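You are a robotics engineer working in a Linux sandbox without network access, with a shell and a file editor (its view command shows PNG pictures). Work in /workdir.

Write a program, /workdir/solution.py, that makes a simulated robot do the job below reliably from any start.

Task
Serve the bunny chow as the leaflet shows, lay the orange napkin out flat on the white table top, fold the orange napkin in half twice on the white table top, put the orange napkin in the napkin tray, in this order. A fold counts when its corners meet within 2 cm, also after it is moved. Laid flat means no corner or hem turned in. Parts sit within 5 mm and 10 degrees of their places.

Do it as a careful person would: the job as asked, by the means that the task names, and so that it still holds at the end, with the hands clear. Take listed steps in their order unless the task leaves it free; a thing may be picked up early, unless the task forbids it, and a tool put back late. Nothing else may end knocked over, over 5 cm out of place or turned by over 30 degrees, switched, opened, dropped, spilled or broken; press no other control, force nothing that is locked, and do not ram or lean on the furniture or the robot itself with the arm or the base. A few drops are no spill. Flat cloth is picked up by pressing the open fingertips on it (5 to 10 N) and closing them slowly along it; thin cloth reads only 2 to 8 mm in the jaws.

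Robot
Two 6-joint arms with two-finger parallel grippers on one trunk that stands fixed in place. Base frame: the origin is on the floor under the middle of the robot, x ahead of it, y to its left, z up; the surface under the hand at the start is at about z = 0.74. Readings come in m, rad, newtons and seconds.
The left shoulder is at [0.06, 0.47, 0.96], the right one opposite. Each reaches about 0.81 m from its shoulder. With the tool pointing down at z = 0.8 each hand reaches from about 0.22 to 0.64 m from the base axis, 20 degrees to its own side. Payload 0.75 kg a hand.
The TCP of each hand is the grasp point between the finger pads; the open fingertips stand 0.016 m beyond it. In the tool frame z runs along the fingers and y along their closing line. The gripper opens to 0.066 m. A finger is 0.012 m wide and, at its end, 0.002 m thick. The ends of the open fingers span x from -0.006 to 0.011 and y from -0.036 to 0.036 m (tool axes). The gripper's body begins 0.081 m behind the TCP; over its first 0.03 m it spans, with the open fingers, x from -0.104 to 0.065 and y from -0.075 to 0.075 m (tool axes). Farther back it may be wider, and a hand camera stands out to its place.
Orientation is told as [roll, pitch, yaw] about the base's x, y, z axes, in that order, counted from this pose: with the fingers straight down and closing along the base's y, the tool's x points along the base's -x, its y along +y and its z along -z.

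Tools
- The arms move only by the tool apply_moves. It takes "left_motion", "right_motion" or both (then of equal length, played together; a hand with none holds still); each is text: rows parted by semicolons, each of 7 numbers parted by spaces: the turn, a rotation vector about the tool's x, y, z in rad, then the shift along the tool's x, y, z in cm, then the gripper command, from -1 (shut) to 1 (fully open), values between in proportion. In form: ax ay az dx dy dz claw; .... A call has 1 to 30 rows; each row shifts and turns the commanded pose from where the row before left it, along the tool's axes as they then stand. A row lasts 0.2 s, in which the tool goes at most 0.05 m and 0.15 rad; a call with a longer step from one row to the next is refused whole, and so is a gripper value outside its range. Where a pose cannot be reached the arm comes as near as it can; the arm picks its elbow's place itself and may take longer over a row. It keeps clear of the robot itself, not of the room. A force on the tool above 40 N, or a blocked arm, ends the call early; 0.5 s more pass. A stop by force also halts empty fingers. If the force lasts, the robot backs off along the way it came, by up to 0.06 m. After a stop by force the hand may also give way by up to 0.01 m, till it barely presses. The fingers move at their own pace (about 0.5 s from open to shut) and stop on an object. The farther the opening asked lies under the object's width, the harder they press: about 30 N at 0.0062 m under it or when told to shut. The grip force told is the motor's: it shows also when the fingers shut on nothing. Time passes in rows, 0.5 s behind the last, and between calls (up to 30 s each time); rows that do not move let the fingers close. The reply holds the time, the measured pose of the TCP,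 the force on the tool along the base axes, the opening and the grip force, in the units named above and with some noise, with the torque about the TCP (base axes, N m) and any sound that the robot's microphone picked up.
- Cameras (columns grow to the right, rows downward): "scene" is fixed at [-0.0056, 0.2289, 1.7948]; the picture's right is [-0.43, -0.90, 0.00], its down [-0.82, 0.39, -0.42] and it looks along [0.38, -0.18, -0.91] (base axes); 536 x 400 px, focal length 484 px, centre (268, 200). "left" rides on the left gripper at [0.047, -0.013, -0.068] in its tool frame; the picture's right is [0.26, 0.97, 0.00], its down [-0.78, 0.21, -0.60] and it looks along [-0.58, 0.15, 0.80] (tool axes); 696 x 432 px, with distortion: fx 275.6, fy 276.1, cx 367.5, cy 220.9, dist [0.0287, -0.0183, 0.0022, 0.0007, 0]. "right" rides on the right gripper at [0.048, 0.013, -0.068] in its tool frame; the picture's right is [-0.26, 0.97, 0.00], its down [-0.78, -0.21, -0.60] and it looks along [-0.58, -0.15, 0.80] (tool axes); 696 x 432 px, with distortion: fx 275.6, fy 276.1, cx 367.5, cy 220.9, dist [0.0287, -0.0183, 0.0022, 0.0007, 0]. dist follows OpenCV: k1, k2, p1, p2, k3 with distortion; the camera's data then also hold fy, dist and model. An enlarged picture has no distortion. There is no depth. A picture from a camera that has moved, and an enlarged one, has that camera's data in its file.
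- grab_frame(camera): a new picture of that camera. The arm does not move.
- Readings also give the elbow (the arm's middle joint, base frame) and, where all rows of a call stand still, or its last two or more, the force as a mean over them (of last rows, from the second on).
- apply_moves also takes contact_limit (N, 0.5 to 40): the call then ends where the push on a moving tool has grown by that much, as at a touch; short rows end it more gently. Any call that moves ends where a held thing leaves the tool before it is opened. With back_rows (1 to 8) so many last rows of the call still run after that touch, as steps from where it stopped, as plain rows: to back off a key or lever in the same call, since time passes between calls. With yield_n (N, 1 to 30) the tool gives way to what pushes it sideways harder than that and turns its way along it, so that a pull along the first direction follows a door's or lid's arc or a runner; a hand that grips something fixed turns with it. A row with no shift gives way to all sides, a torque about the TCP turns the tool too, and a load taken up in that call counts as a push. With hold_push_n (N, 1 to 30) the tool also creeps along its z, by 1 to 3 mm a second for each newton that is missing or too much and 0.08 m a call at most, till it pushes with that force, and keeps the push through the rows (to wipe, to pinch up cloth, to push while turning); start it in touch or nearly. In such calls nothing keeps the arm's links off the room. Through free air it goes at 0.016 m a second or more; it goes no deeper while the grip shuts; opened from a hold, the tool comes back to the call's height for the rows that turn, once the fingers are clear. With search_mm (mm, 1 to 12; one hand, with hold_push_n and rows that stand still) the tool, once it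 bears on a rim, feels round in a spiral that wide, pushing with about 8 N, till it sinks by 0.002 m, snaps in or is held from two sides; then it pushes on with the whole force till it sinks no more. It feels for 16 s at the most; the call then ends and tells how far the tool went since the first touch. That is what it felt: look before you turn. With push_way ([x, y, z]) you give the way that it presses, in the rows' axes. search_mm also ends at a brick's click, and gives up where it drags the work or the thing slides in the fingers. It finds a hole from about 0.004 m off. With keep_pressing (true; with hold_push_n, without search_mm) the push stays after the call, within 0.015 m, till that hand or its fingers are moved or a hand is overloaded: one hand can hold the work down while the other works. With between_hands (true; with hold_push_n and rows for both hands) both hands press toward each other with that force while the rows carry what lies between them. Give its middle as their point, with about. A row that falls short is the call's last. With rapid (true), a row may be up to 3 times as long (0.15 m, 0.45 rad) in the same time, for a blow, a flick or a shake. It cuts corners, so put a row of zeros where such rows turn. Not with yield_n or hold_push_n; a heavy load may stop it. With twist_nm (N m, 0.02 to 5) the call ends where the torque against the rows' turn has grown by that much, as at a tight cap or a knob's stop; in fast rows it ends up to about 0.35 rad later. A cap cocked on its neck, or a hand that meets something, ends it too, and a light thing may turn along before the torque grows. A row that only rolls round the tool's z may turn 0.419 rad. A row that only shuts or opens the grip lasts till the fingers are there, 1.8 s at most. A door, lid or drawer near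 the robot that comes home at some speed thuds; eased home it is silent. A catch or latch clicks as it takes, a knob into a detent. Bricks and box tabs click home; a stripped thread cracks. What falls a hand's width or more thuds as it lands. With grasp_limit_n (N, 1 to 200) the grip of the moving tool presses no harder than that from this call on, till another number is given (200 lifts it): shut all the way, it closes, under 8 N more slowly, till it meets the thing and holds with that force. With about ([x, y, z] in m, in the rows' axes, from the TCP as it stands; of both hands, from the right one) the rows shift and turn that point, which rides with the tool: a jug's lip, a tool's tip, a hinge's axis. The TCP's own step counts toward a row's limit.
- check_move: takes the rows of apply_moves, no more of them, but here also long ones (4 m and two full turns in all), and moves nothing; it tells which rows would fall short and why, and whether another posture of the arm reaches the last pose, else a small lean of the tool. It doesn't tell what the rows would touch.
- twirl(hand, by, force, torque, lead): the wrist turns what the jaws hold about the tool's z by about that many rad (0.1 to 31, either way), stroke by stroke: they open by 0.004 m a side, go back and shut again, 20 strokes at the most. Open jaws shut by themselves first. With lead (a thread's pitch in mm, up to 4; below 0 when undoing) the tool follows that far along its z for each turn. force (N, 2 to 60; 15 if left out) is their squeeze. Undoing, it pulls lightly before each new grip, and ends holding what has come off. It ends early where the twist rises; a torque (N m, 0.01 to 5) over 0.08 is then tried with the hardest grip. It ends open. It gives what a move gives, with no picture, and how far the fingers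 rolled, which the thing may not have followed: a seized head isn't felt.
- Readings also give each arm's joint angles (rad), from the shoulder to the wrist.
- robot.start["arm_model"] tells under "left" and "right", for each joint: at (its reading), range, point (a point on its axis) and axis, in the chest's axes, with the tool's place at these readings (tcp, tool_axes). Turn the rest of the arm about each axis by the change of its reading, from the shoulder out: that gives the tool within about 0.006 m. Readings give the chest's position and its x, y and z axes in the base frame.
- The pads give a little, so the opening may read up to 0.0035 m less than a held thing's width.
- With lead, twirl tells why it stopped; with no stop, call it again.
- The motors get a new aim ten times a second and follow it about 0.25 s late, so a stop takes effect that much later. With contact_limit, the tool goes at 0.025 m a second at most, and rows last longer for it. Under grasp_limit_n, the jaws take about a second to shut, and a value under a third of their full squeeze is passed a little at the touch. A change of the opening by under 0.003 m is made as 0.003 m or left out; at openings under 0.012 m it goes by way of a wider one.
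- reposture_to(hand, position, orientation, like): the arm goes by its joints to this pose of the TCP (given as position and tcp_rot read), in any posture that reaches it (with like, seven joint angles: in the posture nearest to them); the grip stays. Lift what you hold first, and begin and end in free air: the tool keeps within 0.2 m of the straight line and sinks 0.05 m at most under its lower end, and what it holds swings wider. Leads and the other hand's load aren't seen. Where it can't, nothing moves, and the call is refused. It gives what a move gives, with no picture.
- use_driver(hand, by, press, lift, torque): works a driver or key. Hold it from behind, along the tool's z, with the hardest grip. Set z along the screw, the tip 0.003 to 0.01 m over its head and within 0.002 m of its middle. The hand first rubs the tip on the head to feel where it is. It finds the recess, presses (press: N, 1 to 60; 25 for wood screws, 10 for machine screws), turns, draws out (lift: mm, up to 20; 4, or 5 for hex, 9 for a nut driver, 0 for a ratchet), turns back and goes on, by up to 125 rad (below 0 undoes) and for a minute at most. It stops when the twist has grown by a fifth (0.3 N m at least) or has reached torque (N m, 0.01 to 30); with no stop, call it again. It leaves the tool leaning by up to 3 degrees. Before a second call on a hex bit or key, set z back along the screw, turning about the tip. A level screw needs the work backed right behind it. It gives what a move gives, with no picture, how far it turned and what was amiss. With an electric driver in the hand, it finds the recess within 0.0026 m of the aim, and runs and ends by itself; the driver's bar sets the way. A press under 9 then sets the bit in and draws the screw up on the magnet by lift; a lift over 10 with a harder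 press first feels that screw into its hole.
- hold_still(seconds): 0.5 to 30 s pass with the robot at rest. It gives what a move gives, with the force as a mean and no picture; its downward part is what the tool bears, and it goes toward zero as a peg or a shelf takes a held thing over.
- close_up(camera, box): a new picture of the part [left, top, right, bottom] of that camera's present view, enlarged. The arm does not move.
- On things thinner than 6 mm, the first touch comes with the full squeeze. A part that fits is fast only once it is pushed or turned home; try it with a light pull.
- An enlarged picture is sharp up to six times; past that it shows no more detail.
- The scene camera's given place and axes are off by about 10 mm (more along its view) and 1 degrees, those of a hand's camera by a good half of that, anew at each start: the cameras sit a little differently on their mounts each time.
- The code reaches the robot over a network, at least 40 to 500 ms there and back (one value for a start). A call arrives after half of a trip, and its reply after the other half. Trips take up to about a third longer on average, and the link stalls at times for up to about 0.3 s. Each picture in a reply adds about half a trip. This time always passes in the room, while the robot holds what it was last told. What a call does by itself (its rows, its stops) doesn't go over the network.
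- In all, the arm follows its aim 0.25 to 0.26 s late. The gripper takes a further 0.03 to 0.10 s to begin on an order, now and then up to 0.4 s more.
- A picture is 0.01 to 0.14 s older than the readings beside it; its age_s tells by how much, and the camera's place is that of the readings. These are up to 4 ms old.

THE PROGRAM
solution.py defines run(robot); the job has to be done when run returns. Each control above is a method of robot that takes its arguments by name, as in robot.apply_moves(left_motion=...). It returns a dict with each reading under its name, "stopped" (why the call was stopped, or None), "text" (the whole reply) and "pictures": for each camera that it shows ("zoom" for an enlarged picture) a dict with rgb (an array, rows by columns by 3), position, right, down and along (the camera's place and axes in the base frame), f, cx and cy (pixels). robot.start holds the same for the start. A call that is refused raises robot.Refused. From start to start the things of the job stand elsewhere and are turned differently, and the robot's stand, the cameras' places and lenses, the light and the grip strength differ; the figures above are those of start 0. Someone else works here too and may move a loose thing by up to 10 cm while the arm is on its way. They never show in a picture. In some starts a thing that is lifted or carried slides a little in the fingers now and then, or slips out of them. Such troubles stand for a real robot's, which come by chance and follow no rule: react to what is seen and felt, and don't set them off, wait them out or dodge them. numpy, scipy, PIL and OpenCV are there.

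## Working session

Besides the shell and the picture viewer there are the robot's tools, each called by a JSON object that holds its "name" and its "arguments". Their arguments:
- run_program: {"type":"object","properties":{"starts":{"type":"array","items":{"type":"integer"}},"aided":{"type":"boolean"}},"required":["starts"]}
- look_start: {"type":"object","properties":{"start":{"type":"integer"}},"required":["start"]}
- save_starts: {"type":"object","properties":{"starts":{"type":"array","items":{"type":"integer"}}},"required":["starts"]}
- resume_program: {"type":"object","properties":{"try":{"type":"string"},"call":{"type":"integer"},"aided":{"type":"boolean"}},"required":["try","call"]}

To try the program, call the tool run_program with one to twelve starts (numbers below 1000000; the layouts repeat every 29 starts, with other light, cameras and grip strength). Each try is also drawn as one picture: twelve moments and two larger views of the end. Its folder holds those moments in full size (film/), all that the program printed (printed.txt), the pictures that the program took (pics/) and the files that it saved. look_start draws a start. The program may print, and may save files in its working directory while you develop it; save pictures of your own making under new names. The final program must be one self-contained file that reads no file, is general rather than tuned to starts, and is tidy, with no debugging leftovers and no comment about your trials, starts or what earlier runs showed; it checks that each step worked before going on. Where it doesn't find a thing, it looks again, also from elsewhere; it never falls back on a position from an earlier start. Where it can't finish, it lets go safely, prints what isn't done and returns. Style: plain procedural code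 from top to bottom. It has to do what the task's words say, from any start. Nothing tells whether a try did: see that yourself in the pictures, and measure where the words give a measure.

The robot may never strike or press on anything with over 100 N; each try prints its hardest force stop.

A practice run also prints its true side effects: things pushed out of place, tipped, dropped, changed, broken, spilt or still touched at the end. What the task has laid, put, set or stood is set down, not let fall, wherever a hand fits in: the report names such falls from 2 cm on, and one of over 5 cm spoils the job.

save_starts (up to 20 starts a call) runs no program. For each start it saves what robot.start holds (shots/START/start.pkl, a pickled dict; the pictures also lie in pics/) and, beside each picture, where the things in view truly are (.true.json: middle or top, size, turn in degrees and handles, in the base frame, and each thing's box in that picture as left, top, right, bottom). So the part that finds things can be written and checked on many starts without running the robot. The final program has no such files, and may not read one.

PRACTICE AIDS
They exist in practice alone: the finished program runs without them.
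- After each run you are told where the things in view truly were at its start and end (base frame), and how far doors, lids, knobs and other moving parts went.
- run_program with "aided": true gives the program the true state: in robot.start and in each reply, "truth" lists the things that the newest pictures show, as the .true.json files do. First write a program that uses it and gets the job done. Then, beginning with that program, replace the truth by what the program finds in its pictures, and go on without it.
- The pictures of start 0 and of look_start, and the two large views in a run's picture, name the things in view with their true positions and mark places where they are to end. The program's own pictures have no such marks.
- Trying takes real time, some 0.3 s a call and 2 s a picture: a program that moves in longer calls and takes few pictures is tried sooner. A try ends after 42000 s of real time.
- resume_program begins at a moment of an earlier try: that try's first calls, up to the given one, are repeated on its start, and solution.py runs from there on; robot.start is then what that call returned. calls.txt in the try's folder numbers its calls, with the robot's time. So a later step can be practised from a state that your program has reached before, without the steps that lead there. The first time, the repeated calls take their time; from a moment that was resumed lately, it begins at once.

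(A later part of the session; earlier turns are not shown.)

```bash
cd /workdir && cat src/p7_napkin.py src/p1_arms.py dev_hooks.py
```

```text
# ---------------------------------------------------------------- seeing the napkin

def cloth_map(views, middle, radius, step):
    """A grid of points on the table, and how much each looks like the napkin; NaN where it is not seen."""
    points = at_height(grid(middle - radius, middle + radius, step), TABLE + 0.002)
    like = from_above(views, [likeness(view, "cloth") for view in views], points)
    for name in ("board", "tray"):
        like[distance_to(name, points)[0] < 0.004] = 0.0
    return points[..., :2], like


def find_corners(views, middle, radius, step=0.002):
    """Square corners of the cloth that lie flat on the table, as rows of [x, y, the way inward, score]."""
    half = int(0.04 / step)
    points, like = cloth_map(views, middle, radius + half * step, step)
    like, points = np.nan_to_num(like, nan=0.5), points[half:-half, half:-half]
    offsets, angles, scores = grid((-half * step,) * 2, ((half + 0.5) * step,) * 2, step), np.arange(0, 2 * np.pi, 0.08), []
    for angle in angles:
        u, v = offsets @ way(angle - np.pi / 4), offsets @ way(angle + np.pi / 4)
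        zones = [(like, (np.minimum(u, v) > 0.001) & (np.maximum(u, v) < 0.009))]
        for across, along in ((u, v), (v, u)):
            zones += [(image, (np.abs(across - side) < 0.002) & (np.abs(along - 0.018) < 0.018)) for image, side in ((like, 0.003), (1 - like, -0.003))]
        scores.append(np.prod([cv2.matchTemplate(image, (zone / zone.sum()).astype(np.float32), cv2.TM_CCORR) for image, zone in zones], 0))
    best, inward = np.max(scores, 0), angles[np.argmax(scores, 0)]
    peaks = (best == ndimage.maximum_filter(best, half)) & (best > 0.3)
    return np.c_[points[peaks], inward[peaks], best[peaks]][np.argsort(-best[peaks])]


def see_napkin():
    """Look down on the napkin until all of its outline has been seen.  Gives the pictures, or None."""
    for shift in (None, 0.03, -0.04):
        if shift or JOB["cloth"] is None:
            for hand in HANDS:
                travel(hand, overview_poses(hand, (shift or 0.0) * SIDE[hand])[0])
            JOB["cloth"] = find_cloth(overview(HANDS, shift or 0.0), (0.15, -0.4), (0.8, 0.7))
        if JOB["cloth"] is None:
            continue
        middle = (JOB["cloth"].min(0) + JOB["cloth"].max(0)) / 2
        views, targets = [], [middle + [0.06, -0.03], middle + [-0.06, 0.0]]
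        while targets and len(views) < 5:
            views.append(look_at("left", targets.pop(), 0.35))
            JOB["cloth"] = find_cloth(views, middle - 0.3, middle + 0.3, 0.002)
            if JOB["cloth"] is not None and not targets:
                around = JOB["cloth"] + 0.012 * unit(JOB["cloth"] - JOB["cloth"].mean(0))
                hidden = np.isnan(from_above(views, [likeness(view, "table") for view in views], at_height(around[None], TABLE))[0])
                targets = [around[hidden][hidden.sum() // 2]] if hidden.sum() > 2 else []
        if JOB["cloth"] is not None:
            return views
    return None


DIAGONALS = np.pi / 4 + np.arange(4) * np.pi / 2


def cloth_box():
    """The middle and the turn of the smallest rectangle around the napkin."""
    middle, _, degrees = cv2.minAreaRect((JOB["cloth"] * 1000).astype(np.float32))
    return np.r_[np.array(middle) / 1000, wrap(np.radians(degrees), np.pi / 2)]


def cloth_share():
    """The share of its full area that the napkin covers."""
    return cv2.contourArea((JOB["cloth"] * 1000).astype(np.float32)) / (1000 * NAPKIN) ** 2


def spread_corners(views):
    """The corners of the spread napkin: far left, near left, near right, far right.
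    For one that is turned in, the middle of the fold stands in with a score of 0."""
    box = cloth_box()
    found, corners = find_corners(views, box[:2], 0.24), []
    for outward in box[2] + DIAGONALS:
        out, aside = own_frame(np.r_[box[:2], outward], JOB["cloth"]).T
        tip = JOB["cloth"][out.argmax()]
        near = found[(length(found[:, :2] - tip) < 0.016) & (np.abs(wrap(found[:, 2] - outward - np.pi)) < 0.5)]
        corners.append(near[0] if len(near) else np.r_[JOB["cloth"][(out - 0.25 * np.abs(aside)).argmax()], outward + np.pi, 0.0])
    return np.array(corners)


def corner_pair(views):
    """Two corners that seem to be the ends of the far hem, by hand, or None."""
    if cloth_share() > 0.6:
        return dict(zip(HANDS, spread_corners(views)[[0, 3]]))
    found = find_corners(views, JOB["cloth"].mean(0), 0.24)[:8]
    pairs = [(a[3] + b[3] + 6 * min(length(a[:2] - b[:2]), 0.24) + a[1] - b[1] + a[0] + b[0], i, j)
             for i, a in enumerate(found) for j, b in enumerate(found) if a[1] > b[1] and 0.13 < length(a[:2] - b[:2]) < NAPKIN + 0.02]
    return dict(zip(HANDS, found[list(max(pairs)[1:])])) if pairs else None


# ---------------------------------------------------------------- handling the napkin

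PINCH, WIDE_PINCH = 0.036, 0.064
LEAN = -0.45


def cloth_pose(hand, point, height, yaw, opening=0.0, lean=0.0):
    """The pose nearest to this lean that reaches this point with this yaw, and its cost.  For a pinch, the fingertips are level."""
    angles = combinations(np.arange(-0.9, 0.91, 0.075) if opening < PINCH / 2 else [0.0], np.arange(-0.9, 0.91, 0.075), [yaw])
    poses = unwound(hand, np.c_[np.tile(at_height(point, TABLE + height), (len(angles), 1)), angles])
    cost = awkwardness(hand, poses, np.full(len(poses), opening), ["heap"]) + (angles[:, :2] - [0, lean]) ** 2 @ [4 + 800 * opening, 4]
    return poses[cost.argmin()], cost.min()


def holds(hands):
    return all(gap(hand) > 0.001 for hand in hands)


def pinch(poses, opening=PINCH, force=7.0):
    """Press the open fingertips on the cloth and close them slowly along it.  True if all hands hold it."""
    glide({hand: raised(pose, 0.04) for hand, pose in poses.items()}, pace=0.015, opening=opening, grasp_limit_n=200)
    lower(poses, [0.022, 0.01, 0.003])
    press(poses, force, 0.012)
    print('   touch', [(((where(h) - poses[h]) * 1e3).round(1)[:3], round(push_felt(h), 1)) for h in poses], end='')
    set_opening(poses, 0.013, int(opening / 0.008) + 1)
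    for _ in range(4):
        set_opening(poses, 0.0)
        if all(JOB["reply"][hand + "_grasp_force"] > 15 for hand in poses):
            break
    print(' gap', [gap(h) for h in poses])
    return holds(poses)


def lift_off(hands, height=0.07):
    glide({hand: raised(where(hand), height) for hand in hands}, pace=0.015)
    for hand in hands:
        renew_aim(hand)


def smooth_down(poses, shift=(0.0, 0.0)):
    """Set the pinched cloth down, and stroke the pinch flat with the fingers, which open as the hands go on by this shift."""
    lower(poses, [0.014, 0.003])
    press(poses, 4.0, 0.012)
    steps = np.linspace(0.3, 1, 7)[:, None]
    play({hand: np.r_[ARM[hand]["goal"], 0.0] + steps * np.r_[shift, 0, 0, 0, 0, PINCH + 0.008] for hand in poses})
    lift_off(poses)


def hover(poses):
    """Bring the open hands over these poses; a hand that has none goes out of the way."""
    for hand in HANDS:
        if hand not in poses:
            park(hand)
    for hand in sorted(poses, key=lambda hand: abs(ARM[hand]["goal"][1])):
        travel(hand, raised(backed(poses[hand], 0.06), 0.02), OPENING, skip=["heap"])


def closer_corner(hand, corner):
    """A corner as this hand's own camera shows it; the corner as given if only cloth is seen there, else None."""
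    view = look(hand)
    found = find_corners([view], corner[:2], 0.02)
    if len(found) and found[0, 3] > 0.45 and abs(wrap(found[0, 2] - corner[2])) < 0.5:
        print('   corner', hand, (found[0] - corner).round(3))
        return found[0]
    like = np.nan_to_num(cloth_map([view], corner[:2] + 0.03 * way(corner[2]), 0.01, 0.002)[1], nan=1.0).mean()
    print('   no corner', hand, like, found[:1])
    return corner if like > 0.5 else None


def corner_pose(hand, corner):
    """The pose and cost of a pinch at this corner whose ridge runs about along the hem to the other hand."""
    hem, side = corner[2] + SIDE[hand] * np.pi / 4, corner[2] - SIDE[hand] * np.pi / 4
    plans = []
    for twist in np.arange(-0.6, 0.61, 0.15):
        inset = np.array([0.013, 0.005]) + PINCH / 2 * np.abs([np.sin(twist), np.cos(twist)])
        pose, cost = cloth_pose(hand, corner[:2] + inset @ way(np.array([hem, side])), 0.0, hem + twist, PINCH, LEAN)
        plans.append((pose, cost + 4 * abs(twist)))
    return min(plans, key=lambda plan: plan[1])


def slide(route, opening=0.0):
    """Press the fingertips on the cloth at the first of these poses and slide it along the table through the others."""
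    hover(route[0])
    glide({hand: raised(pose, 0.04) for hand, pose in route[0].items()}, pace=0.015, opening=opening)
    lower(route[0], [0.022, 0.012, 0.004])
    for poses in route[1:]:
        press(poses, 4.0, 0.012)
        glide({hand: raised(pose, 0.003) for hand, pose in poses.items()}, pace=0.01, fine=True)
    lift_off(route[0])


def stroke(start, shift):
    """Draw this point of the cloth along the table, with the hand that reaches it best."""
    plans = []
    for hand in HANDS:
        yaw = bearing(hand, start + shift / 2)
        (first, first_cost), (last, last_cost) = (cloth_pose(hand, point, 0.0, yaw) for point in (start, start + shift))
        plans.append((first_cost + last_cost, hand, first, last))
    cost, hand, first, last = min(plans, key=lambda plan: plan[0])
    print('   stroke', hand, round(cost, 1), first[:2], shift)
    if cost < 100:
        slide([{hand: first}, {hand: last}])


def pair_poses(place, span, ahead, height, opening=0.0):
    """Both hands, leaning outward, at the ends of a line that runs across this place, so far ahead of it."""
    return {hand: cloth_pose(hand, laid([ahead, SIDE[hand] * span / 2], place), height, place[2] - SIDE[hand] * np.pi / 2, opening, LEAN)[0]
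            for hand in HANDS}


def glide_pair(route, pace=0.015):
    glide({hand: [poses[hand] for poses in route] for hand in HANDS}, pace)


def hands_span():
    return length(where("left")[:2] - where("right")[:2])


def stretch(place, span, ahead, height):
    """Part the hands until the cloth between them holds them back.  Gives the span at which it is just taut."""
    for span in np.arange(span + 0.01, 0.33, 0.01):
        creep(pair_poses(place, span, ahead, height))
        if span - hands_span() > 0.004 or not holds(HANDS):
            break
    return hands_span() - 0.004


def hang_and_lay():
    """Lift the napkin by the two corners in hand, let it hang free and draw it down onto its place."""
    place, span = np.r_[JOB["spot"], 0.0], min(0.22, hands_span())
    glide_pair([{hand: raised(where(hand), 0.04) for hand in HANDS}, pair_poses(place, span, -0.11, 0.31)], 0.02)
    span = stretch(place, span, -0.11, 0.31)
    print('   span', span, [gap(h) for h in HANDS]); nap()
    glide_pair([pair_poses(place, span, ahead, height)
                for ahead, height in ((-0.163, 0.29), (-0.078, 0.188), (0.022, 0.104), (0.122, 0.02))], 0.02); nap()
    smooth_down(pair_poses(place, span, 0.122, 0.0, PINCH / 3), (0.022, 0.0))
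    JOB["cloth"] = JOB["spot"] + circle(0.1)


def take_corners(corners):
    """Pinch these corners, each with its hand.  True if both are held."""
    hover({hand: corner_pose(hand, corners[hand])[0] for hand in HANDS})
    seen = {hand: closer_corner(hand, corners[hand]) for hand in HANDS}
    if any(corner is None for corner in seen.values()):
        return False
    poses = {hand: corner_pose(hand, seen[hand])[0] for hand in HANDS}
    print('   take', poses)
    if pinch(poses):
        return True
    smooth_down(poses)
    return False


def lay_flat():
    """Spread the napkin on its place.  Gives its corners once it is seen to lie flat, else None."""
    strokes = 0
    for _ in range(12):
        views = see_napkin()
        if views is None:
            return None
        corners, share = spread_corners(views), cloth_share()
        nap('LAY share %.3f %s' % (share, corners[:, 3].round(2))); topmap('lay', views, cloth_box()[:2], marks=corners[:, :2])
        if share > 0.86 and corners[:, 3].min() > 0:
            if share > 0.935 or (share > 0.91 and strokes > 1):
                return corners
            if strokes < 3:
                strokes += 1
                corner = corners[corners[:, 3].argmin()]
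                stroke(corner[:2] + 0.012 * way(corner[2]), -0.02 * way(corner[2]))
                continue
        pair = corner_pair(views)
        if pair is None:
            return None
        hand = max(HANDS, key=lambda hand: corner_pose(hand, pair[hand])[1])
        if corner_pose(hand, pair[hand])[1] > 3:
            start = pair[hand][:2] + 0.02 * way(pair[hand][2])
            stroke(start, np.clip(JOB["spot"] + [0.05, SIDE[hand] * 0.12] - start, -0.08, 0.08))
        elif take_corners(pair):
            strokes = 0
            hang_and_lay()
    return None
"""Serve the bunny chow, spread the napkin, fold it twice and put it in its tray.

Lengths are in metres, angles in radians.  A pose of a hand is
[x, y, z, roll, pitch, yaw], with x, y, z the point between its fingertips.
"""
import cv2
import numpy as np
from scipy import ndimage
from scipy.optimize import least_squares
from scipy.spatial.transform import Rotation

HANDS = ("left", "right")
SIDE = {"left": 1.0, "right": -1.0}
TABLE = 0.74
OPENING = 0.066
TIP = np.array([0.0035, 0.0, 0.016])
DOWN = np.diag([-1.0, 1.0, -1.0])
FLANGE = np.array([[0.0, 0.0, 1.0], [0.0, 1.0, 0.0], [-1.0, 0.0, 0.0]])
UPPER_ARM, ELBOW_BEND, FOREARM, WRIST = np.hypot(0.3, 0.06), np.arctan2(0.06, 0.3), 0.3, 0.2
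JOINT_LOW = np.array([-2.9, -1.7, 0.2, -2.0, 0.22, -2.9])
JOINT_HIGH = np.array([2.9, 1.15, 2.95, 2.0, 2.1, 2.9])
# A first guess of how far each joint trails its command when it runs backward and forward.
TRAIL = np.array([[-0.002, -0.015, -0.008, -0.002, -0.005, -0.002], [0.002, 0.0, 0.0, 0.002, 0.0, 0.002]])

JOB = {}     # the robot, its last reply and the steps that are done
ARM = {}     # for each hand: its calibration and what it was last told
PLACE = {}   # for each thing: [x, y, yaw], as last seen
LEVEL = {}   # for each thing that is not on the table top itself: the height of its underside


# ---------------------------------------------------------------- geometry

def turn(axis, angle):
    """Rotation matrices about the x (0), y (1) or z (2) axis."""
    angle = np.asarray(angle, float)
    i, j = (axis + 1) % 3, (axis + 2) % 3
    m = np.zeros(angle.shape + (3, 3))
    m[..., axis, axis] = 1.0
    m[..., i, i] = m[..., j, j] = np.cos(angle)
    m[..., j, i] = np.sin(angle)
    m[..., i, j] = -np.sin(angle)
    return m


def spin(vector):
    return Rotation.from_rotvec(vector).as_matrix()


def spin_of(matrix):
    return Rotation.from_matrix(matrix).as_rotvec()


def wrap(angle, period=2 * np.pi):
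    return (angle + period / 2) % period - period / 2


def length(v):
    return np.linalg.norm(v, axis=-1)


def unit(v):
    return v / np.maximum(length(v), 1e-9)[..., None]
< truncated lines 334-351 >
......, 3]) @ DOWN


def make_pose(hand, point, axes):
    """The pose with this point and these axes, its yaw on the turn the wrist can take."""
    pose = np.r_[point, Rotation.from_matrix(axes @ DOWN).as_euler("xyz")]
    outward = bearing(hand, point)
    pose[5] = outward + wrap(pose[5] - outward)
    return pose


def raised(pose, by):
    return pose + np.array([0, 0, by, 0, 0, 0])


def other(hand):
    return "right" if hand == "left" else "left"


# ---------------------------------------------------------------- arms

def bearing(hand, point):
    return heading(np.asarray(point)[..., :2] - ARM[hand]["shoulder"][:2])


def forward(hand, q):
    """TCP and tool axes for these joint angles."""
    waist = turn(2, q[..., 0])
    upper = waist @ turn(1, q[..., 1] + ELBOW_BEND)
    fore = waist @ turn(1, q[..., 1] + q[..., 2] - np.pi / 2)
    axes = fore @ turn(0, q[..., 3]) @ turn(1, q[..., 4]) @ turn(0, q[..., 5]) @ FLANGE
    tcp = UPPER_ARM * upper[..., 2] + FOREARM * fore[..., 0] + WRIST * axes[..., 2]
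    return ARM[hand]["shoulder"] + tcp, axes


def inverse(hand, tcp, axes, longest=UPPER_ARM + FOREARM - 1e-4):
    """Joint angles, elbow up; a pose beyond reach gives the arm stretched towards it."""
    w = tcp - WRIST * axes[..., 2] - ARM[hand]["shoulder"]
    span = np.minimum(length(w), longest)
    rise = np.arctan2(length(w[..., :2]), w[..., 2])
    upper = rise - np.arccos((UPPER_ARM ** 2 + span ** 2 - FOREARM ** 2) / (2 * UPPER_ARM * span))
    fore = np.arctan2(UPPER_ARM * np.cos(upper) - span * np.cos(rise),
                      span * np.sin(rise) - UPPER_ARM * np.sin(upper))
    m = np.swapaxes(turn(2, heading(w)) @ turn(1, fore), -1, -2) @ axes @ FLANGE.T
    return np.stack([heading(w), upper - ELBOW_BEND, fore - upper + ELBOW_BEND + np.pi / 2,
                     np.arctan2(m[..., 1, 0], -m[..., 2, 0]), np.arccos(np.clip(m[..., 0, 0], -1, 1)),
                     np.arctan2(m[..., 0, 1], m[..., 0, 2])], -1)


def joints_for(hand, pose):
    """The joint readings at which the fingertips truly are at this pose."""
    fault, axes = ARM[hand]["fault"], attitude(pose)
    return inverse(hand, pose[..., :3] - axes @ TIP - fault[6:9], axes, 0.602) - fault[:6]


def true_tool(hand, q, fault):
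    """True TCP and axes at these readings.  A fault holds the six joint offsets,
    the shift of the arm's foot, and the shift and turn of the hand's camera."""
    tcp, axes = forward(hand, q + fault[:6])
    return tcp + fault[6:9], axes


def reachable(hand, pose):
    q = joints_for(hand, pose)
    bend = q[..., 2] + ARM[hand]["fault"][2]
    return ((q > JOINT_LOW) & (q < JOINT_HIGH)).all(-1) & (bend > 0.46)


def read_tool(hand, reply):
    angles = np.r_[0.0, 0.0, 0.0, reply[hand + "_tcp_rot"]]
    return np.array(reply[hand + "_position"], float), attitude(angles)


def read_joints(hand):
    return inverse(hand, *read_tool(hand, JOB["reply"]))


def where(hand):
    """The pose at which the fingertips are now."""
    tcp, axes = true_tool(hand, read_joints(hand), ARM[hand]["fault"])
    return make_pose(hand, tcp + axes @ TIP, axes)


def gap(hand):
    return JOB["reply"][hand + "_finger_gap"]


def begin(robot):
    for state in (JOB, ARM, PLACE, LEVEL):
        state.clear()
    JOB.update(robot=robot, reply=robot.start, done=[])
    for hand in HANDS:
        tcp, axes = read_tool(hand, robot.start)
        picture = robot.start["pictures"][hand]
        shoulder = np.add(robot.start["chest position"], robot.start["arm_model"][hand]["point"][1])
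        ARM[hand] = dict(shoulder=shoulder, fault=np.zeros(15), lead=np.zeros(6), trail=TRAIL.copy(), aim=(tcp, axes),
                         opening=gap(hand), white=None, drifted=False,
                         mount=(axes.T @ (picture["position"] - tcp), axes.T @ camera_axes(picture)))
        ARM[hand]["goal"] = where(hand)


def learn_trail(hand, commands, before):
    """Note how far the joints that ran in this move trail their commands."""
    q = read_joints(hand)
    last_step = commands[-1] - commands[max(len(commands) - 4, 0)]
    for trail, sign in zip(ARM[hand]["trail"], (-1, 1)):
        ran = (sign * (q - before) > 0.008) & (sign * last_step > 0.003)
        trail += 0.35 * np.clip(commands[-1] - q - trail, -0.015, 0.015) * ran


def play(paths, **options):
    """Run rows of [pose, opening] for one or both hands.  True if nothing stopped them."""
    count = max(len(path) for path in paths.values())
    for first in range(0, count, 30):
        motions, commands = {}, {}
        for hand, path in paths.items():
            arm = ARM[hand]
            part = np.asarray(path)[np.minimum(np.arange(first, min(first + 30, count)), len(path) - 1)]
            commands[hand] = np.vstack([inverse(hand, *arm["aim"]), joints_for(hand, part[:, :6]) + arm["lead"]])
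            aims = [arm["aim"], *zip(*forward(hand, commands[hand][1:]))]
            rows = [np.r_[spin_of(a.T @ b), a.T @ (q - p) * 100, np.clip(2 * opening / OPENING - 1, -1, 1)]
                    for (p, a), (q, b), opening in zip(aims, aims[1:], part[:, 6])]
            motions[hand + "_motion"] = ";".join(" ".join("%.5f" % v for v in row) for row in rows)
            arm.update(aim=aims[-1], goal=part[-1, :6], opening=part[-1, 6])
        before = {hand: read_joints(hand) for hand in paths}
        reply = JOB["reply"] = JOB["robot"].apply_moves(**motions, **options)
        for hand in paths:
            if reply["stopped"] or "hold_push_n" in options or any(key.startswith(hand + " hand") for key in reply):
                ARM[hand].update(aim=read_tool(hand, reply), goal=where(hand), lead=np.zeros(6), drifted=True)
            else:
                learn_trail(hand, commands[hand], before[hand])
        if reply["stopped"]:
            return False
    return True


def line(start, end, count, opening):
    """Rows from one pose to another that set off and arrive gently."""
    s = np.arange(1, count + 1) / count
    s = 0.5 * s + 0.25 * (1 - np.cos(np.pi * s))
    return np.c_[start + s[:, None] * (end - start), np.full(count, opening)]


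def glide(routes, pace=0.03, opening=None, fine=False, **options):
    """Take the hands together through their lists of poses, by pace per row.
    A fine move keeps the lead that was learnt against the joints' friction."""
    routes = {hand: np.vstack([ARM[hand]["goal"], route]) for hand, route in routes.items()}
    paths = {hand: [] for hand in routes}
    for leg in range(max(len(route) for route in routes.values()) - 1):
        ends = {hand: route[np.minimum([leg, leg + 1], len(route) - 1)] for hand, route in routes.items()}
        count = max(max(length(b[:3] - a[:3]) / pace, length(b[3:] - a[3:]) / min(0.1, 5 * pace))
                    for a, b in ends.values())
        for hand, (a, b) in ends.items():
            width = ARM[hand]["opening"] if opening is None else opening
            paths[hand].extend(line(a, b, int(count) + 1, width))
    if not fine:
        for hand in routes:
            ARM[hand]["lead"] = np.zeros(6)
    return play(paths, **options)


def creep(poses, pace=0.008):
    """A short, exact move: the command runs ahead of each joint by as much as that joint will trail it."""
    for hand, pose in poses.items():
        arm, q = ARM[hand], read_joints(hand)
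        to_go, lag = joints_for(hand, pose) - q, inverse(hand, *arm["aim"]) - q
        back, forth = 0.7 * arm["trail"] + 0.3 * arm["trail"].mean(0)
        lead = np.where(to_go > 0.0015, np.maximum(lag, forth), np.where(to_go < -0.0015, np.minimum(lag, back), lag))
        arm["lead"] = np.clip(lead, -0.06, 0.06)
    return glide(poses, pace, fine=True)


def trim(hands, within, tries=3):
    """Correct these hands sideways, at the height they have got to."""
    for _ in range(tries):
        misses = {hand: where(hand) - ARM[hand]["goal"] for hand in hands}
        astray = {hand: raised(ARM[hand]["goal"], miss[2]) for hand, miss in misses.items()
                  if length(miss[:2]) > within or length(wrap(miss[3:])) > 0.02}
        if not astray:
            return
        creep(astray)


def renew_aim(hand):
    """After a touch the commanded pose is known only roughly: set it anew, in free air."""
    arm = ARM[hand]
    if arm["drifted"]:
        tcp, axes = arm["aim"]
        try:
            JOB["reply"] = JOB["robot"].reposture_to(
                hand=hand, position=tcp.tolist(), like=JOB["reply"][hand + "_joint angles"],
                orientation=Rotation.from_matrix(axes @ DOWN).as_euler("xyz").tolist())
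            arm["drifted"] = False
        except JOB["robot"].Refused:
            pass


def set_opening(hands, opening, rows=1, **options):
    """Move the fingers to this opening in so many rows, with the hands still."""
    steps = np.arange(1, rows + 1) / rows
    return play({hand: [np.r_[ARM[hand]["goal"], gap(hand) + s * (opening - gap(hand))] for s in steps]
                 for hand in hands}, **options)


def rest_pose(hand):
    return np.array([0.3, 0.46 * SIDE[hand], 1.0, 0.0, 0.0, 0.0])


# ---- development hooks
import pickle as _pk, time as _time, copy as _copy, os as _os
np.set_printoptions(precision=4, suppress=True, linewidth=170)
_LOG = []
_DEV = dict(calls=0, n=0, truth={})
_mv = make_view
def make_view(hand, picture):
    v = _mv(hand, picture)
    _LOG.append(dict(hand=hand, picture=picture, reply={k: x for k, x in JOB['reply'].items() if k != 'pictures'}, arm=_copy.deepcopy(ARM), place=_copy.deepcopy(PLACE), level=dict(LEVEL), tag=JOB.get('tag'), truth=_copy.deepcopy(_DEV['truth']), call=_DEV['calls']))
    v['n'] = len(_LOG) - 1
    return v
class _Proxy:
    def __init__(s, r):
        s.r = r; s.start = r.start; s.Refused = r.Refused; s.note(r.start)
    def note(s, reply):
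        for t in reply.get('truth', []): _DEV['truth'][t['name']] = t
    def __getattr__(s, k):
        f = getattr(s.r, k)
        def g(**a):
            r = f(**a); _DEV['calls'] += 1; s.note(r)
            if k == 'apply_moves' and (r['stopped'] or any(' hand' in q for q in r)): print('   [%d] stop:' % _DEV['calls'], (r['stopped'] or '')[11:70], [(q[:5], r[q][7:80]) for q in r if ' hand out' in q])
            return r
        return g
_begin = begin
def begin(robot):
    _begin(_Proxy(robot))
def truth(name):
    for k, t in _DEV['truth'].items():
        if name in k and 'centre' in t: return t
def checkpoint(tag):
    print('checkpoint', tag, 'call', _DEV['calls'], 'time', JOB['reply']['time'])
    _pk.dump(dict(arm=ARM, place=PLACE, level=LEVEL, dev=_DEV, job={k: v for k, v in JOB.items() if k != 'robot'}), open('ck_%s.pkl' % tag, 'wb'))
def restore(robot, run, tag):
    d = _pk.load(open('/workdir/runs/%s/ck_%s.pkl' % (run, tag), 'rb'))
    ARM.update(d['arm']); [a.setdefault('trail', TRAIL.copy()) for a in ARM.values()]; PLACE.update(d['place']); LEVEL.update(d.get('level', {})); JOB.update(d['job']); _DEV.update(d['dev']); JOB['robot'] = _Proxy(robot)
def dump():
    _pk.dump(dict(log=_LOG, jl=_JL, arm=ARM, place=PLACE, start=JOB['robot'].start, job={k: v for k, v in JOB.items() if k not in ('robot', 'reply')}), open('log.pkl', 'wb'))
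def st(tag='', hands=HANDS):
    r = JOB['reply']
    print(tag, 't', r['time'], *['%s %s F%s gap %.4f g%.0f' % (h[0], where(h).round(4), r[h + '_wrist_force'], gap(h), r[h + '_grasp_force']) for h in hands])
def snap(name, cam='scene', at=None, rad=0.3):
    r = JOB['robot']
    if cam == 'scene' and at is not None:
        if 'scene' not in _DEV: _DEV['scene'] = {k: v for k, v in r.grab_frame(camera='scene')['pictures']['scene'].items() if k != 'rgb'}
        p = _DEV['scene']; l = (np.asarray(at) - p['position']) @ camera_axes(p); u, v = l[:2] / l[2] * p['f'] + [p['cx'], p['cy']]; s = rad * p['f'] / l[2]
        p = r.close_up(camera='scene', box=[int(max(0, u - s * 1.34)), int(max(0, v - s)), int(min(536, u + s * 1.34)), int(min(400, v + s))])['pictures']['zoom']
    elif cam == 'scene': p = r.grab_frame(camera=cam)['pictures'][cam]
    else: p = r.grab_frame(camera=cam)['pictures'][cam]; make_view(cam, p)
    _DEV['n'] += 1
    cv2.imwrite('x%02d_%s.png' % (_DEV['n'], name), p['rgb'][..., ::-1])
def nap(tag=''):
    n = truth('orange napkin'); C = np.array(n['own_corners'])
    print(tag, 'nap', n['own_corners'], n['lies_open'], n['top_z'], np.round([np.linalg.norm(C[a] - C[(a + 1) % 4]) for a in range(4)], 3), {k: v for k, v in n.items() if k not in ('own_corners', 'lies_open', 'top_z', 'box', 'name', 'corners', 'centre')}); return C
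def topmap(name, views, c, rad=.22, marks=()):
    pts = at_height(grid(np.asarray(c[:2]) - rad, np.asarray(c[:2]) + rad, rad / 320), TABLE)
    im = np.dstack([from_above(views, [np.where(v['free'], v['rgb'][..., k] / v['white'][k] * 200, np.nan).astype(np.float32) for v in views], pts) for k in (2, 1, 0)])
    im = np.ascontiguousarray(np.clip(np.nan_to_num(im), 0, 255).astype(np.uint8)[::-1, ::-1])
    px = lambda p: (int((c[1] + rad - p[1]) * 320 / rad), int((c[0] + rad - p[0]) * 320 / rad))
    for x in np.arange(0, .9, .1):
        for y in np.arange(-.7, .8, .1): cv2.drawMarker(im, px((x, y)), (255, 0, 0), 0, 7)
    cv2.putText(im, '%.2f %.2f' % tuple(c[:2]), (500, 630), 0, .6, (255, 0, 0), 2)
    t = truth('orange napkin')
    for i, p in enumerate(t['own_corners'] if t else []): cv2.circle(im, px(p), 3, (0, 255, 0), -1); cv2.putText(im, str(i), px(p), 0, .6, (0, 160, 0), 2)
    for p in marks: cv2.circle(im, px(p), 5, (255, 0, 255), 1)
    _DEV['n'] += 1; cv2.imwrite('x%02d_%s.png' % (_DEV['n'], name), im)
_NM={'loaf':'curry','plug':'plug','spoon':'spoon','chutney':'chutney','carrot':'carrot','raita':'raita'}
def seat_truth(n):
    b,t=truth('board'),truth(_NM[n]);B=np.r_[b['centre'][:2],np.radians(b['yaw'])]
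    print('   TRUE',n,((own_frame(B,np.array(t['centre']))-SEATS[n][:2])*1e3).round(1),'yaw',round(np.degrees(wrap(np.radians(t['yaw'])-B[2],PERIOD.get(n,1e-9)))),'tilt',t['tilt'],t['foot_top_z'])
_JL = []
_play0 = play
def play(paths, **o):
    q0 = {h: (inverse(h, *ARM[h]['aim']), read_joints(h)) for h in paths}
    cm = {h: joints_for(h, np.asarray(p)[:, :6]) + ARM[h]['lead'] for h, p in paths.items()}
    r = _play0(paths, **o)
    for h in paths: _JL.append(dict(hand=h, c0=q0[h][0], q0=q0[h][1], cmd=cm[h], q=read_joints(h), ok=r, o=o, call=_DEV['calls'], tag=JOB.get('tag'), F=JOB['reply'][h + '_wrist_force'], gap=gap(h)))
    return r
import builtins as _b
def say(*a): _b.print(*a); print(*a)
def print(*a, **k):
    with open('dev.txt', 'a') as f: _b.print(*a, **k, file=f)
def aim_truth(view, name, hold):
    t = truth(_NM[name]); tip, tool = view['tool']; mid = tip + tool @ (hold[0] + hold[1] @ [0, 0, SIZE[name][3] / 2])
    base = truth('curry') if name == 'plug' else truth('board'); est = PLACE['loaf' if name == 'plug' else 'board']
    if t and base: print('   EST-TRUE held', ((mid - t['centre']) * 1e3).round(1), 'base', ((est[:2] - base['centre'][:2]) * 1e3).round(1), 'yaw %.0f' % np.degrees(where(view['hand'])[5]))
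```

```bash
cd /workdir && cat src/p4_room.py src/p6_board.py && sed -n 58,82p src/p1_arms.py && ls runs | tail -5 && cat runs/068_start8/dev.txt | cut -c1-220
```

```text
# ---------------------------------------------------------------- keeping clear

# The hand's body as boxes of (x from, x to, half y, back from, back to), counted from the fingertips.
HAND_BOXES = ((-0.04, 0.028, 0.078, 0.088, 0.122), (0.028, 0.062, 0.024, 0.085, 0.11),
              (-0.12, -0.04, 0.027, 0.11, 0.155), (-0.043, 0.025, 0.04, 0.13, 0.21))
DECK_FRONT, DECK_TOP = 0.165, 0.89


def hand_points(opening):
    """Points on the hand's surface in the tool's axes, the fingers' ends left out."""
    points = [(x, sign * (opening / 2 + y), -back) for back in (0.008, 0.018, 0.03, 0.045, 0.06, 0.075)
              for x in (-0.005 - 0.4 * back, 0.0, 0.005 + 0.26 * back)
              for y in (0.09 * back, 0.002 + min(0.42 * back, 0.028)) for sign in (-1, 1)]
    for low, high, half, *backs in HAND_BOXES:
        points += [(x, y, -back) for x in np.linspace(low, high, 3) for y in np.linspace(-half, half, 2 + int(half / 0.015))
                   for back in backs]
    return np.array(points)


def clearance(poses, points, skip=()):
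    """For each pose, how near these points of the hand come to anything."""
    points = poses[..., None, :3] + points @ np.swapaxes(attitude(poses), -1, -2)
    gaps = [points[..., 2] - TABLE + 0.012, np.maximum(points[..., 0] - DECK_FRONT + 0.01, points[..., 2] - DECK_TOP)]
    gaps += [np.maximum(*distance_to(name, points)) for name in PLACE if name in SIZE and name not in skip]
    if "leaflet" in PLACE:
        aside = np.abs(own_frame(PLACE["leaflet"], points)[..., 1]) - LEAFLET_HALF
        gaps.append(np.max([0.9 * before_leaflet(points), aside, points[..., 2] - TABLE - LEAFLET_HEIGHT], 0) - 0.004)
    return np.min(gaps, 0).min(-1)


def unwound(hand, poses):
    """These poses, with each yaw on the turn that the wrist can take."""
    poses, outward = np.array(poses, float), bearing(hand, poses)
    poses[..., 5] = outward + wrap(poses[..., 5] - outward)
    return poses


def strain(hand, poses):
    """0 where the arm is at ease, rising to 1 near its limits and to 100 beyond them."""
    q = joints_for(hand, poses)
    room = np.minimum(q - JOINT_LOW, JOINT_HIGH - q).min(-1)
    return np.where(reachable(hand, poses), np.maximum(np.clip(1 - room / 0.2, 0, 1), np.clip(2 - q[..., 2] / 0.4, 0, 1)), 100.0)


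def backed(poses, by):
    """These poses, drawn back along the fingers."""
    poses = np.array(poses, float)
    poses[..., :3] -= by * attitude(poses)[..., 2]
    return poses


def combinations(*choices):
    return np.stack(np.meshgrid(*choices, indexing="ij"), -1).reshape(-1, len(choices))


def travel(hand, goal, opening=None, load=None, skip=(), pace=0.03):
    """Go to a pose over whatever lies between; load holds points of what the hand carries."""
    start = ARM[hand]["goal"]
    points = np.vstack([hand_points(OPENING if load is None else gap(hand)), [[0, 0, 0]] if load is None else load])
    best = (-1.0, None)
    for height, pull in combinations(max(start[2], goal[2]) + np.arange(0, 0.15, 0.015), [0.0, 0.1]):
        first, last = np.r_[start[:2], height, start[3:]], np.r_[goal[:2], height, goal[3:]]
        middle = (first + last) / 2
        middle[0] = max(middle[0] - pull, min(middle[0], 0.32))
        room = clearance(np.vstack([np.linspace(first, middle, 12)[1:], np.linspace(middle, last, 12)[:-1]]), points, skip).min()
        if room > best[0] + 0.003:
            best = (room, [first, middle, last, goal] if pull else [first, last, goal])
        if room > 0.028:
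            break
    return glide({hand: best[1]}, pace, opening)


def park(hand):
    if length(ARM[hand]["goal"] - rest_pose(hand)) > 0.01:
        travel(hand, rest_pose(hand))


def view_pose(hand, target, distance, yaw=None):
    """A clear pose from which the hand's camera looks down on this point as steeply as it can."""
    target = at_height(target, TABLE)
    yaw = bearing(hand, target) / 2 if yaw is None else yaw
    angles = combinations([-0.3, 0.0, 0.3], np.arange(-0.7, 0.55, 0.1), yaw + np.arange(-1.2, 1.3, 0.3))
    poses = unwound(hand, aim_camera(hand, target, distance, angles))
    eyes, _ = camera_at(hand, poses[:, :3], attitude(poses), ARM[hand]["fault"])
    cost = (length(unit(eyes - target)[:, :2]) * 3 + np.abs(angles[:, 0]) + np.abs(angles[:, 2] - yaw) * 0.4 + strain(hand, poses)
            + 50 * (clearance(poses, hand_points(OPENING)) < 0.035) + 50 * (poses[:, 2] < TABLE + 0.09))
    return poses[cost.argmin()]


def nearer_hand(point):
    return "left" if point[1] > 0.05 else "right"


def look_at(hand, target, distance, **carrying):
    park(other(hand))
    travel(hand, view_pose(hand, target, distance), **(carrying or {"opening": OPENING}))
    return look(hand)


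# ---------------------------------------------------------------- touching down

def push_felt(hand):
    return JOB["reply"][hand + "_wrist_force"][2] - ARM[hand]["idle"]


def lower(poses, heights):
    """Come down to these poses through these heights, noting at the first what force is felt in free air."""
    for step, height in enumerate(heights):
        creep({hand: raised(pose, height) for hand, pose in poses.items()}, pace=0.012)
        if not step:
            for hand in poses:
                ARM[hand]["idle"] = JOB["reply"][hand + "_wrist_force"][2]


def press(hands, force, deepest=0.004):
    """Lean the shoulders on until the hands push down with this force, or have sunk that far below their goals."""
    for _ in range(8):
        weak = [hand for hand in hands if push_felt(hand) < force - 1 and where(hand)[2] > ARM[hand]["goal"][2] - deepest]
        if not weak:
            return
        for hand in weak:
            ARM[hand]["lead"][1] += np.clip((force - push_felt(hand)) / 700, 0.002, 0.012)
        play({hand: [np.r_[ARM[hand]["goal"], ARM[hand]["opening"]]] * 2 for hand in weak})


# ---------------------------------------------------------------- making room for the napkin

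NAPKIN = 0.298


def napkin_spot():
    """The middle of the place where the napkin is to be spread: before the leaflet, beside the tray."""
    farthest = PLACE["leaflet"][0] if "leaflet" in PLACE else JOB["edge"] + 0.41
    x = min(max(JOB["edge"] + 0.185, 0.42), farthest - 0.185)
    return np.array([max(x, 0.365), min(0.03, outline("tray")[:, 1].min() - 0.19)])


def see_board():
    """Measure the board, looking farther around where it has been moved."""
    hand = nearer_hand(PLACE["board"])
    for distance, reach in ((0.3, 0.04), (0.36, 0.14)):
        view = look_at(hand, PLACE["board"], distance)
        if measure(view, "board", 0.0) or measure(view, "board", reach):
            return True
    return False


def push_poses(hand, sign):
    """Leaning poses with both fingertips at the side of the board from which it is pushed to the left (1) or right (-1)."""
    yaw = PLACE["board"][2]
    push = sign * np.pi / 2 + wrap(yaw - sign * np.pi / 2, np.pi / 2)
    touch = PLACE["board"][:2] - SIZE["board"][int(abs(np.cos(push - yaw)) < 0.7)] * way(push)
    return unwound(hand, [[*touch, TABLE + 0.007, 0.0, -lean * np.cos(flip), push + flip]
                          for lean in np.arange(0.2, 1.05, 0.1) for flip in (0.0, np.pi)])


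def slide_board(y):
    """Push the board, with what is on it, sideways to this y.  True once it is seen there."""
    for _ in range(6):
        if not see_board():
            return False
        stroke = np.clip(y - PLACE["board"][1], -0.06, 0.06)
        print('   slide', PLACE['board'], y)
        if abs(stroke) < 0.012:
            return True
        sign, plans = np.sign(stroke), []
        before, after = np.array([0, -0.014 * sign, 0, 0, 0, 0]), np.array([0, stroke, 0, 0, 0, 0])
        for hand in HANDS:
            poses = push_poses(hand, sign)
            cost = (awkwardness(hand, poses, np.full(len(poses), OPENING), ["board", "heap"]) + np.abs(poses[:, 4])
                    + strain(hand, poses + before) + strain(hand, poses + after))
            plans.append((cost.min(), hand, cost.argmin()))
        cost, hand, choice = min(plans)
        if cost > 100:
            return False
        planned = push_poses(hand, sign)[choice]
        print('   push', hand, planned, cost)
        park(other(hand))
        travel(hand, raised(planned + before, 0.06), OPENING)
        measure(look(hand), "board", 0.14)
        pose = push_poses(hand, sign)[choice]
        if length(pose[:2] - planned[:2]) < 0.015:
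            lower({hand: pose + before}, [0.03, 0.012, 0.0])
            creep({hand: pose + after}, pace=0.005)
            glide({hand: [pose + after + before, raised(pose + after + before, 0.07)]}, pace=0.012)
            renew_aim(hand)
            settle("board", PLACE["board"] + after[:3])
    return False


def make_room():
    """Push the board to the right until the napkin has room beside it."""
    excess = outline("board")[:, 1].max() - (JOB["spot"][1] - 0.195)
    return excess < 0.012 or slide_board(PLACE["board"][1] - excess)
    return np.linalg.norm(v, axis=-1)


def unit(v):
    return v / np.maximum(length(v), 1e-9)[..., None]


def heading(v):
    return np.arctan2(v[..., 1], v[..., 0])


def way(angle):
    return np.stack([np.cos(angle), np.sin(angle)], -1)


def at_height(xy, z):
    xy = np.asarray(xy, float)[..., :2]
    return np.concatenate([xy, np.broadcast_to(z, xy.shape[:-1])[..., None]], -1)


def attitude(pose):
    """The tool's axes (as columns) at these poses."""
    return turn(2, pose[..., 5]) @ turn(1, pose[..., 4]) @ turn(0, pose[..., 3]) @ DOWN


064_start13
065_start13
066_start13
067_start13
068_start8
   slide [ 0.3224 -0.2424  4.8291] -0.2848304477778558
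   push right [ 0.3094 -0.1311  0.747   0.      0.2     1.6876] 0.267501328636705
   slide [ 0.3275 -0.286   4.8334] -0.2848304477778558
NAPKIN spot [0.42 0.03] 0.18100000000000008 [ 0.6099 -0.157  -0.02  ]
LAY share 0.257 [0.47 0.   0.86 0.  ] 439,205,0 402,144,18 460,46,1 534,232,2 open 0.27 top 67 d01,12,23,30,02,13 [74, 115, 200, 99, 160, 159]
   corner left [-0.002  0.002  0.     0.04 ]
   corner right [-0.002  0.     0.     0.005]
   take {'left': array([ 0.5106,  0.2262,  0.74  ,  0.    , -0.45  , -1.8178]), 'right': array([ 0.4585,  0.0715,  0.74  ,  0.    , -0.675 ,  0.5746])}
   touch [(array([ 3.6, -2.1,  4.3]), 6.6), (array([3.6, 3.2, 5.5]), 7.2)] gap [0.0022, 0.0025]
   span 0.28651673328018706 [0.0019, 0.0022]
 318,154,50 299,-115,54 307,-128,308 313,167,291 open 0.08 top 316 d01,12,23,30,02,13 [270, 254, 296, 241, 382, 369]
 280,162,1 288,-125,1 534,-124,9 548,167,1 open 0.9 top 18 d01,12,23,30,02,13 [287, 246, 291, 268, 383, 391]
LAY share 0.920 [0.57 0.87 0.93 0.66] 291,161,1 297,-127,1 571,-131,1 580,157,2 open 0.96 top 11 d01,12,23,30,02,13 [288, 274, 288, 289, 405, 401]
   stroke left 0.9 [0.5751 0.1499] [0.0172 0.0103]
LAY share 0.933 [0.76 0.93 0.97 0.62] 295,165,1 297,-125,1 574,-132,1 587,162,1 open 0.96 top 10 d01,12,23,30,02,13 [290, 277, 294, 292, 407, 408]
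   stroke right 1.2 [ 0.5693 -0.1216] [ 0.0124 -0.0157]
LAY share 0.941 [0.72 0.88 0.93 0.71] 298,164,1 295,-124,1 579,-140,1 592,154,1 open 0.97 top 8 d01,12,23,30,02,13 [288, 284, 294, 294, 414, 407]
checkpoint flat call 390 time 626.4
   fold costs [np.float64(0.4), np.float64(124.3)]
   corner left [-0.002  0.002  0.     0.055]
   corner right [0.    0.    0.    0.072]
   touch [(array([ 0.8, -0.5,  3.4]), 7.6), (array([0.4, 0.9, 2. ]), 7.5)]   [403] stop: row 5 (left hand): the held thing left the tool; the comman []
 gap [0.0015, 0.0019]
   pinched 303,152,2 300,-120,12 557,-150,1 579,145,2 open 0.92 top 15 d01,12,23,30,02,13 [272, 259, 296, 276, 395, 385]
   lifted 365,153,68 366,-129,75 564,-149,1 578,144,3 open 0.74 top 78 d01,12,23,30,02,13 [282, 212, 293, 223, 368, 353]
   behind left 0.0 0.19
   behind right 0.0 0.21
   apex 440,149,143 423,-133,143 570,-149,1 576,143,2 open 0.53 top 146 d01,12,23,30,02,13 [283, 205, 292, 196, 355, 346]
   late 523,144,58 505,-137,63 571,-149,1 574,142,2 open 0.5 top 67 d01,12,23,30,02,13 [282, 91, 291, 76, 302, 294]
   land left [[-0.008 -0.01   0.16   0.243]]
   land right [[ 0.008 -0.006  0.16   0.163]]
   down 540,133,25 541,-142,31 575,-150,1 574,141,2 open 0.49 top 42 d01,12,23,30,02,13 [275, 46, 291, 42, 286, 286]
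   dropped 573,139,4 574,-146,11 578,-150,1 573,141,1 open 0.5 top 14 d01,12,23,30,02,13 [285, 11, 291, 4, 289, 287]
F1 share 0.482 [0.86 0.95 0.92 0.84] [292. 148. 298. 148.] 573,139,4 574,-146,11 578,-150,1 573,141,1 open 0.5 top 14 d01,12,23,30,02,13 [285, 11, 291, 4, 289, 287]
checkpoint f1 call 433 time 689.5
TURNED share 0.480 [0.89 0.86 0.98 0.74] [148. 297. 146. 294.] 571,-63,4 284,-77,11 280,-80,1 573,-62,1 open 0.51 top 14 d01,12,23,30,02,13 [287, 11, 294, 4, 292, 290]
checkpoint turned call 457 time 741.1
   fold costs [np.float64(0.8), np.float64(203.1)]
   corner left [0.    0.    0.    0.105]
   corner right [ 0.     0.     0.    -0.006]
   touch [(array([-0.6, -0.6,  4. ]), 11.4), (array([ 0.3, -1.3,  1.5]), 9.3)] gap [0.0022, 0.0031]
   pinched 554,-65,4 293,-68,22 292,-77,1 556,-64,1 open 0.46 top 23 d01,12,23,30,02,13 [262, 23, 264, 4, 262, 264]
   lifted 554,-65,4 345,-70,81 343,-75,56 556,-64,1 open 0.38 top 84 d01,12,23,30,02,13 [223, 26, 220, 4, 218, 226]
   behind left 0.0 0.06
   behind right 0.0 0.0
   apex 554,-65,4 413,-65,152 412,-70,126 556,-64,1 open 0.27 top 155 d01,12,23,30,02,13 [204, 26, 191, 4, 187, 208]
   late 554,-65,4 494,-61,68 492,-65,43 556,-64,1 open 0.26 top 73 d01,12,23,30,02,13 [88, 25, 77, 4, 73, 91]
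   land left [[ 0.004 -0.002 -0.08  -0.099]]
   land right [[0.002 0.    0.    0.075]]
   down 557,-65,3 514,-62,40 517,-65,14 559,-64,1 open 0.26 top 45 d01,12,23,30,02,13 [57, 26, 44, 3, 41, 60]
   dropped 557,-65,1 557,-62,9 543,-62,25 559,-64,1 open 0.26 top 25 d01,12,23,30,02,13 [9, 21, 29, 2, 28, 8]
F2 share 0.245 [0.91 0.67 0.75 0.69] [150. 149. 151. 145.] 557,-65,1 557,-62,9 543,-62,25 559,-64,1 open 0.26 top 25 d01,12,23,30,02,13 [9, 21, 29, 2, 28, 8]
checkpoint f2 call 493 time 799.4
SPUN share 0.243 [0.74 0.92 0.77 0.88] [146. 153. 145. 148.] 339,110,2 342,111,8 339,125,24 340,108,1 open 0.26 top 24 d01,12,23,30,02,13 [7, 21, 29, 2, 27, 8]
   carry [ 0.3869  0.2532  0.74   -0.06   -0.      0.1853] 1.232595164407831e-30 [0.3588 0.4331 0.189 ] [-0.18  0.98 -0.06]
   touch [(array([-0.3, -0. ,  2.3]), 10.4)] gap [0.0028]
   pinched 342,123,2 344,125,7 336,149,20 342,121,1 open 0.23 top 27 d01,12,23,30,02,13 [6, 28, 34, 2, 32, 7]
   rim 312,231,2 313,235,8 305,258,17 312,229,1 open 0.19 top 80 d01,12,23,30,02,13 [7, 26, 34, 2, 32, 9]
   in 294,350,7 292,360,11 284,383,23 293,349,6 open 0.24 top 43 d01,12,23,30,02,13 [11, 27, 39, 2, 38, 12]
TRAY 294,350,7 292,359,11 285,380,23 293,349,6 open 0.25 top 30 d01,12,23,30,02,13 [10, 25, 36, 2, 35, 11]
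checkpoint tray call 531 time 862.2
```

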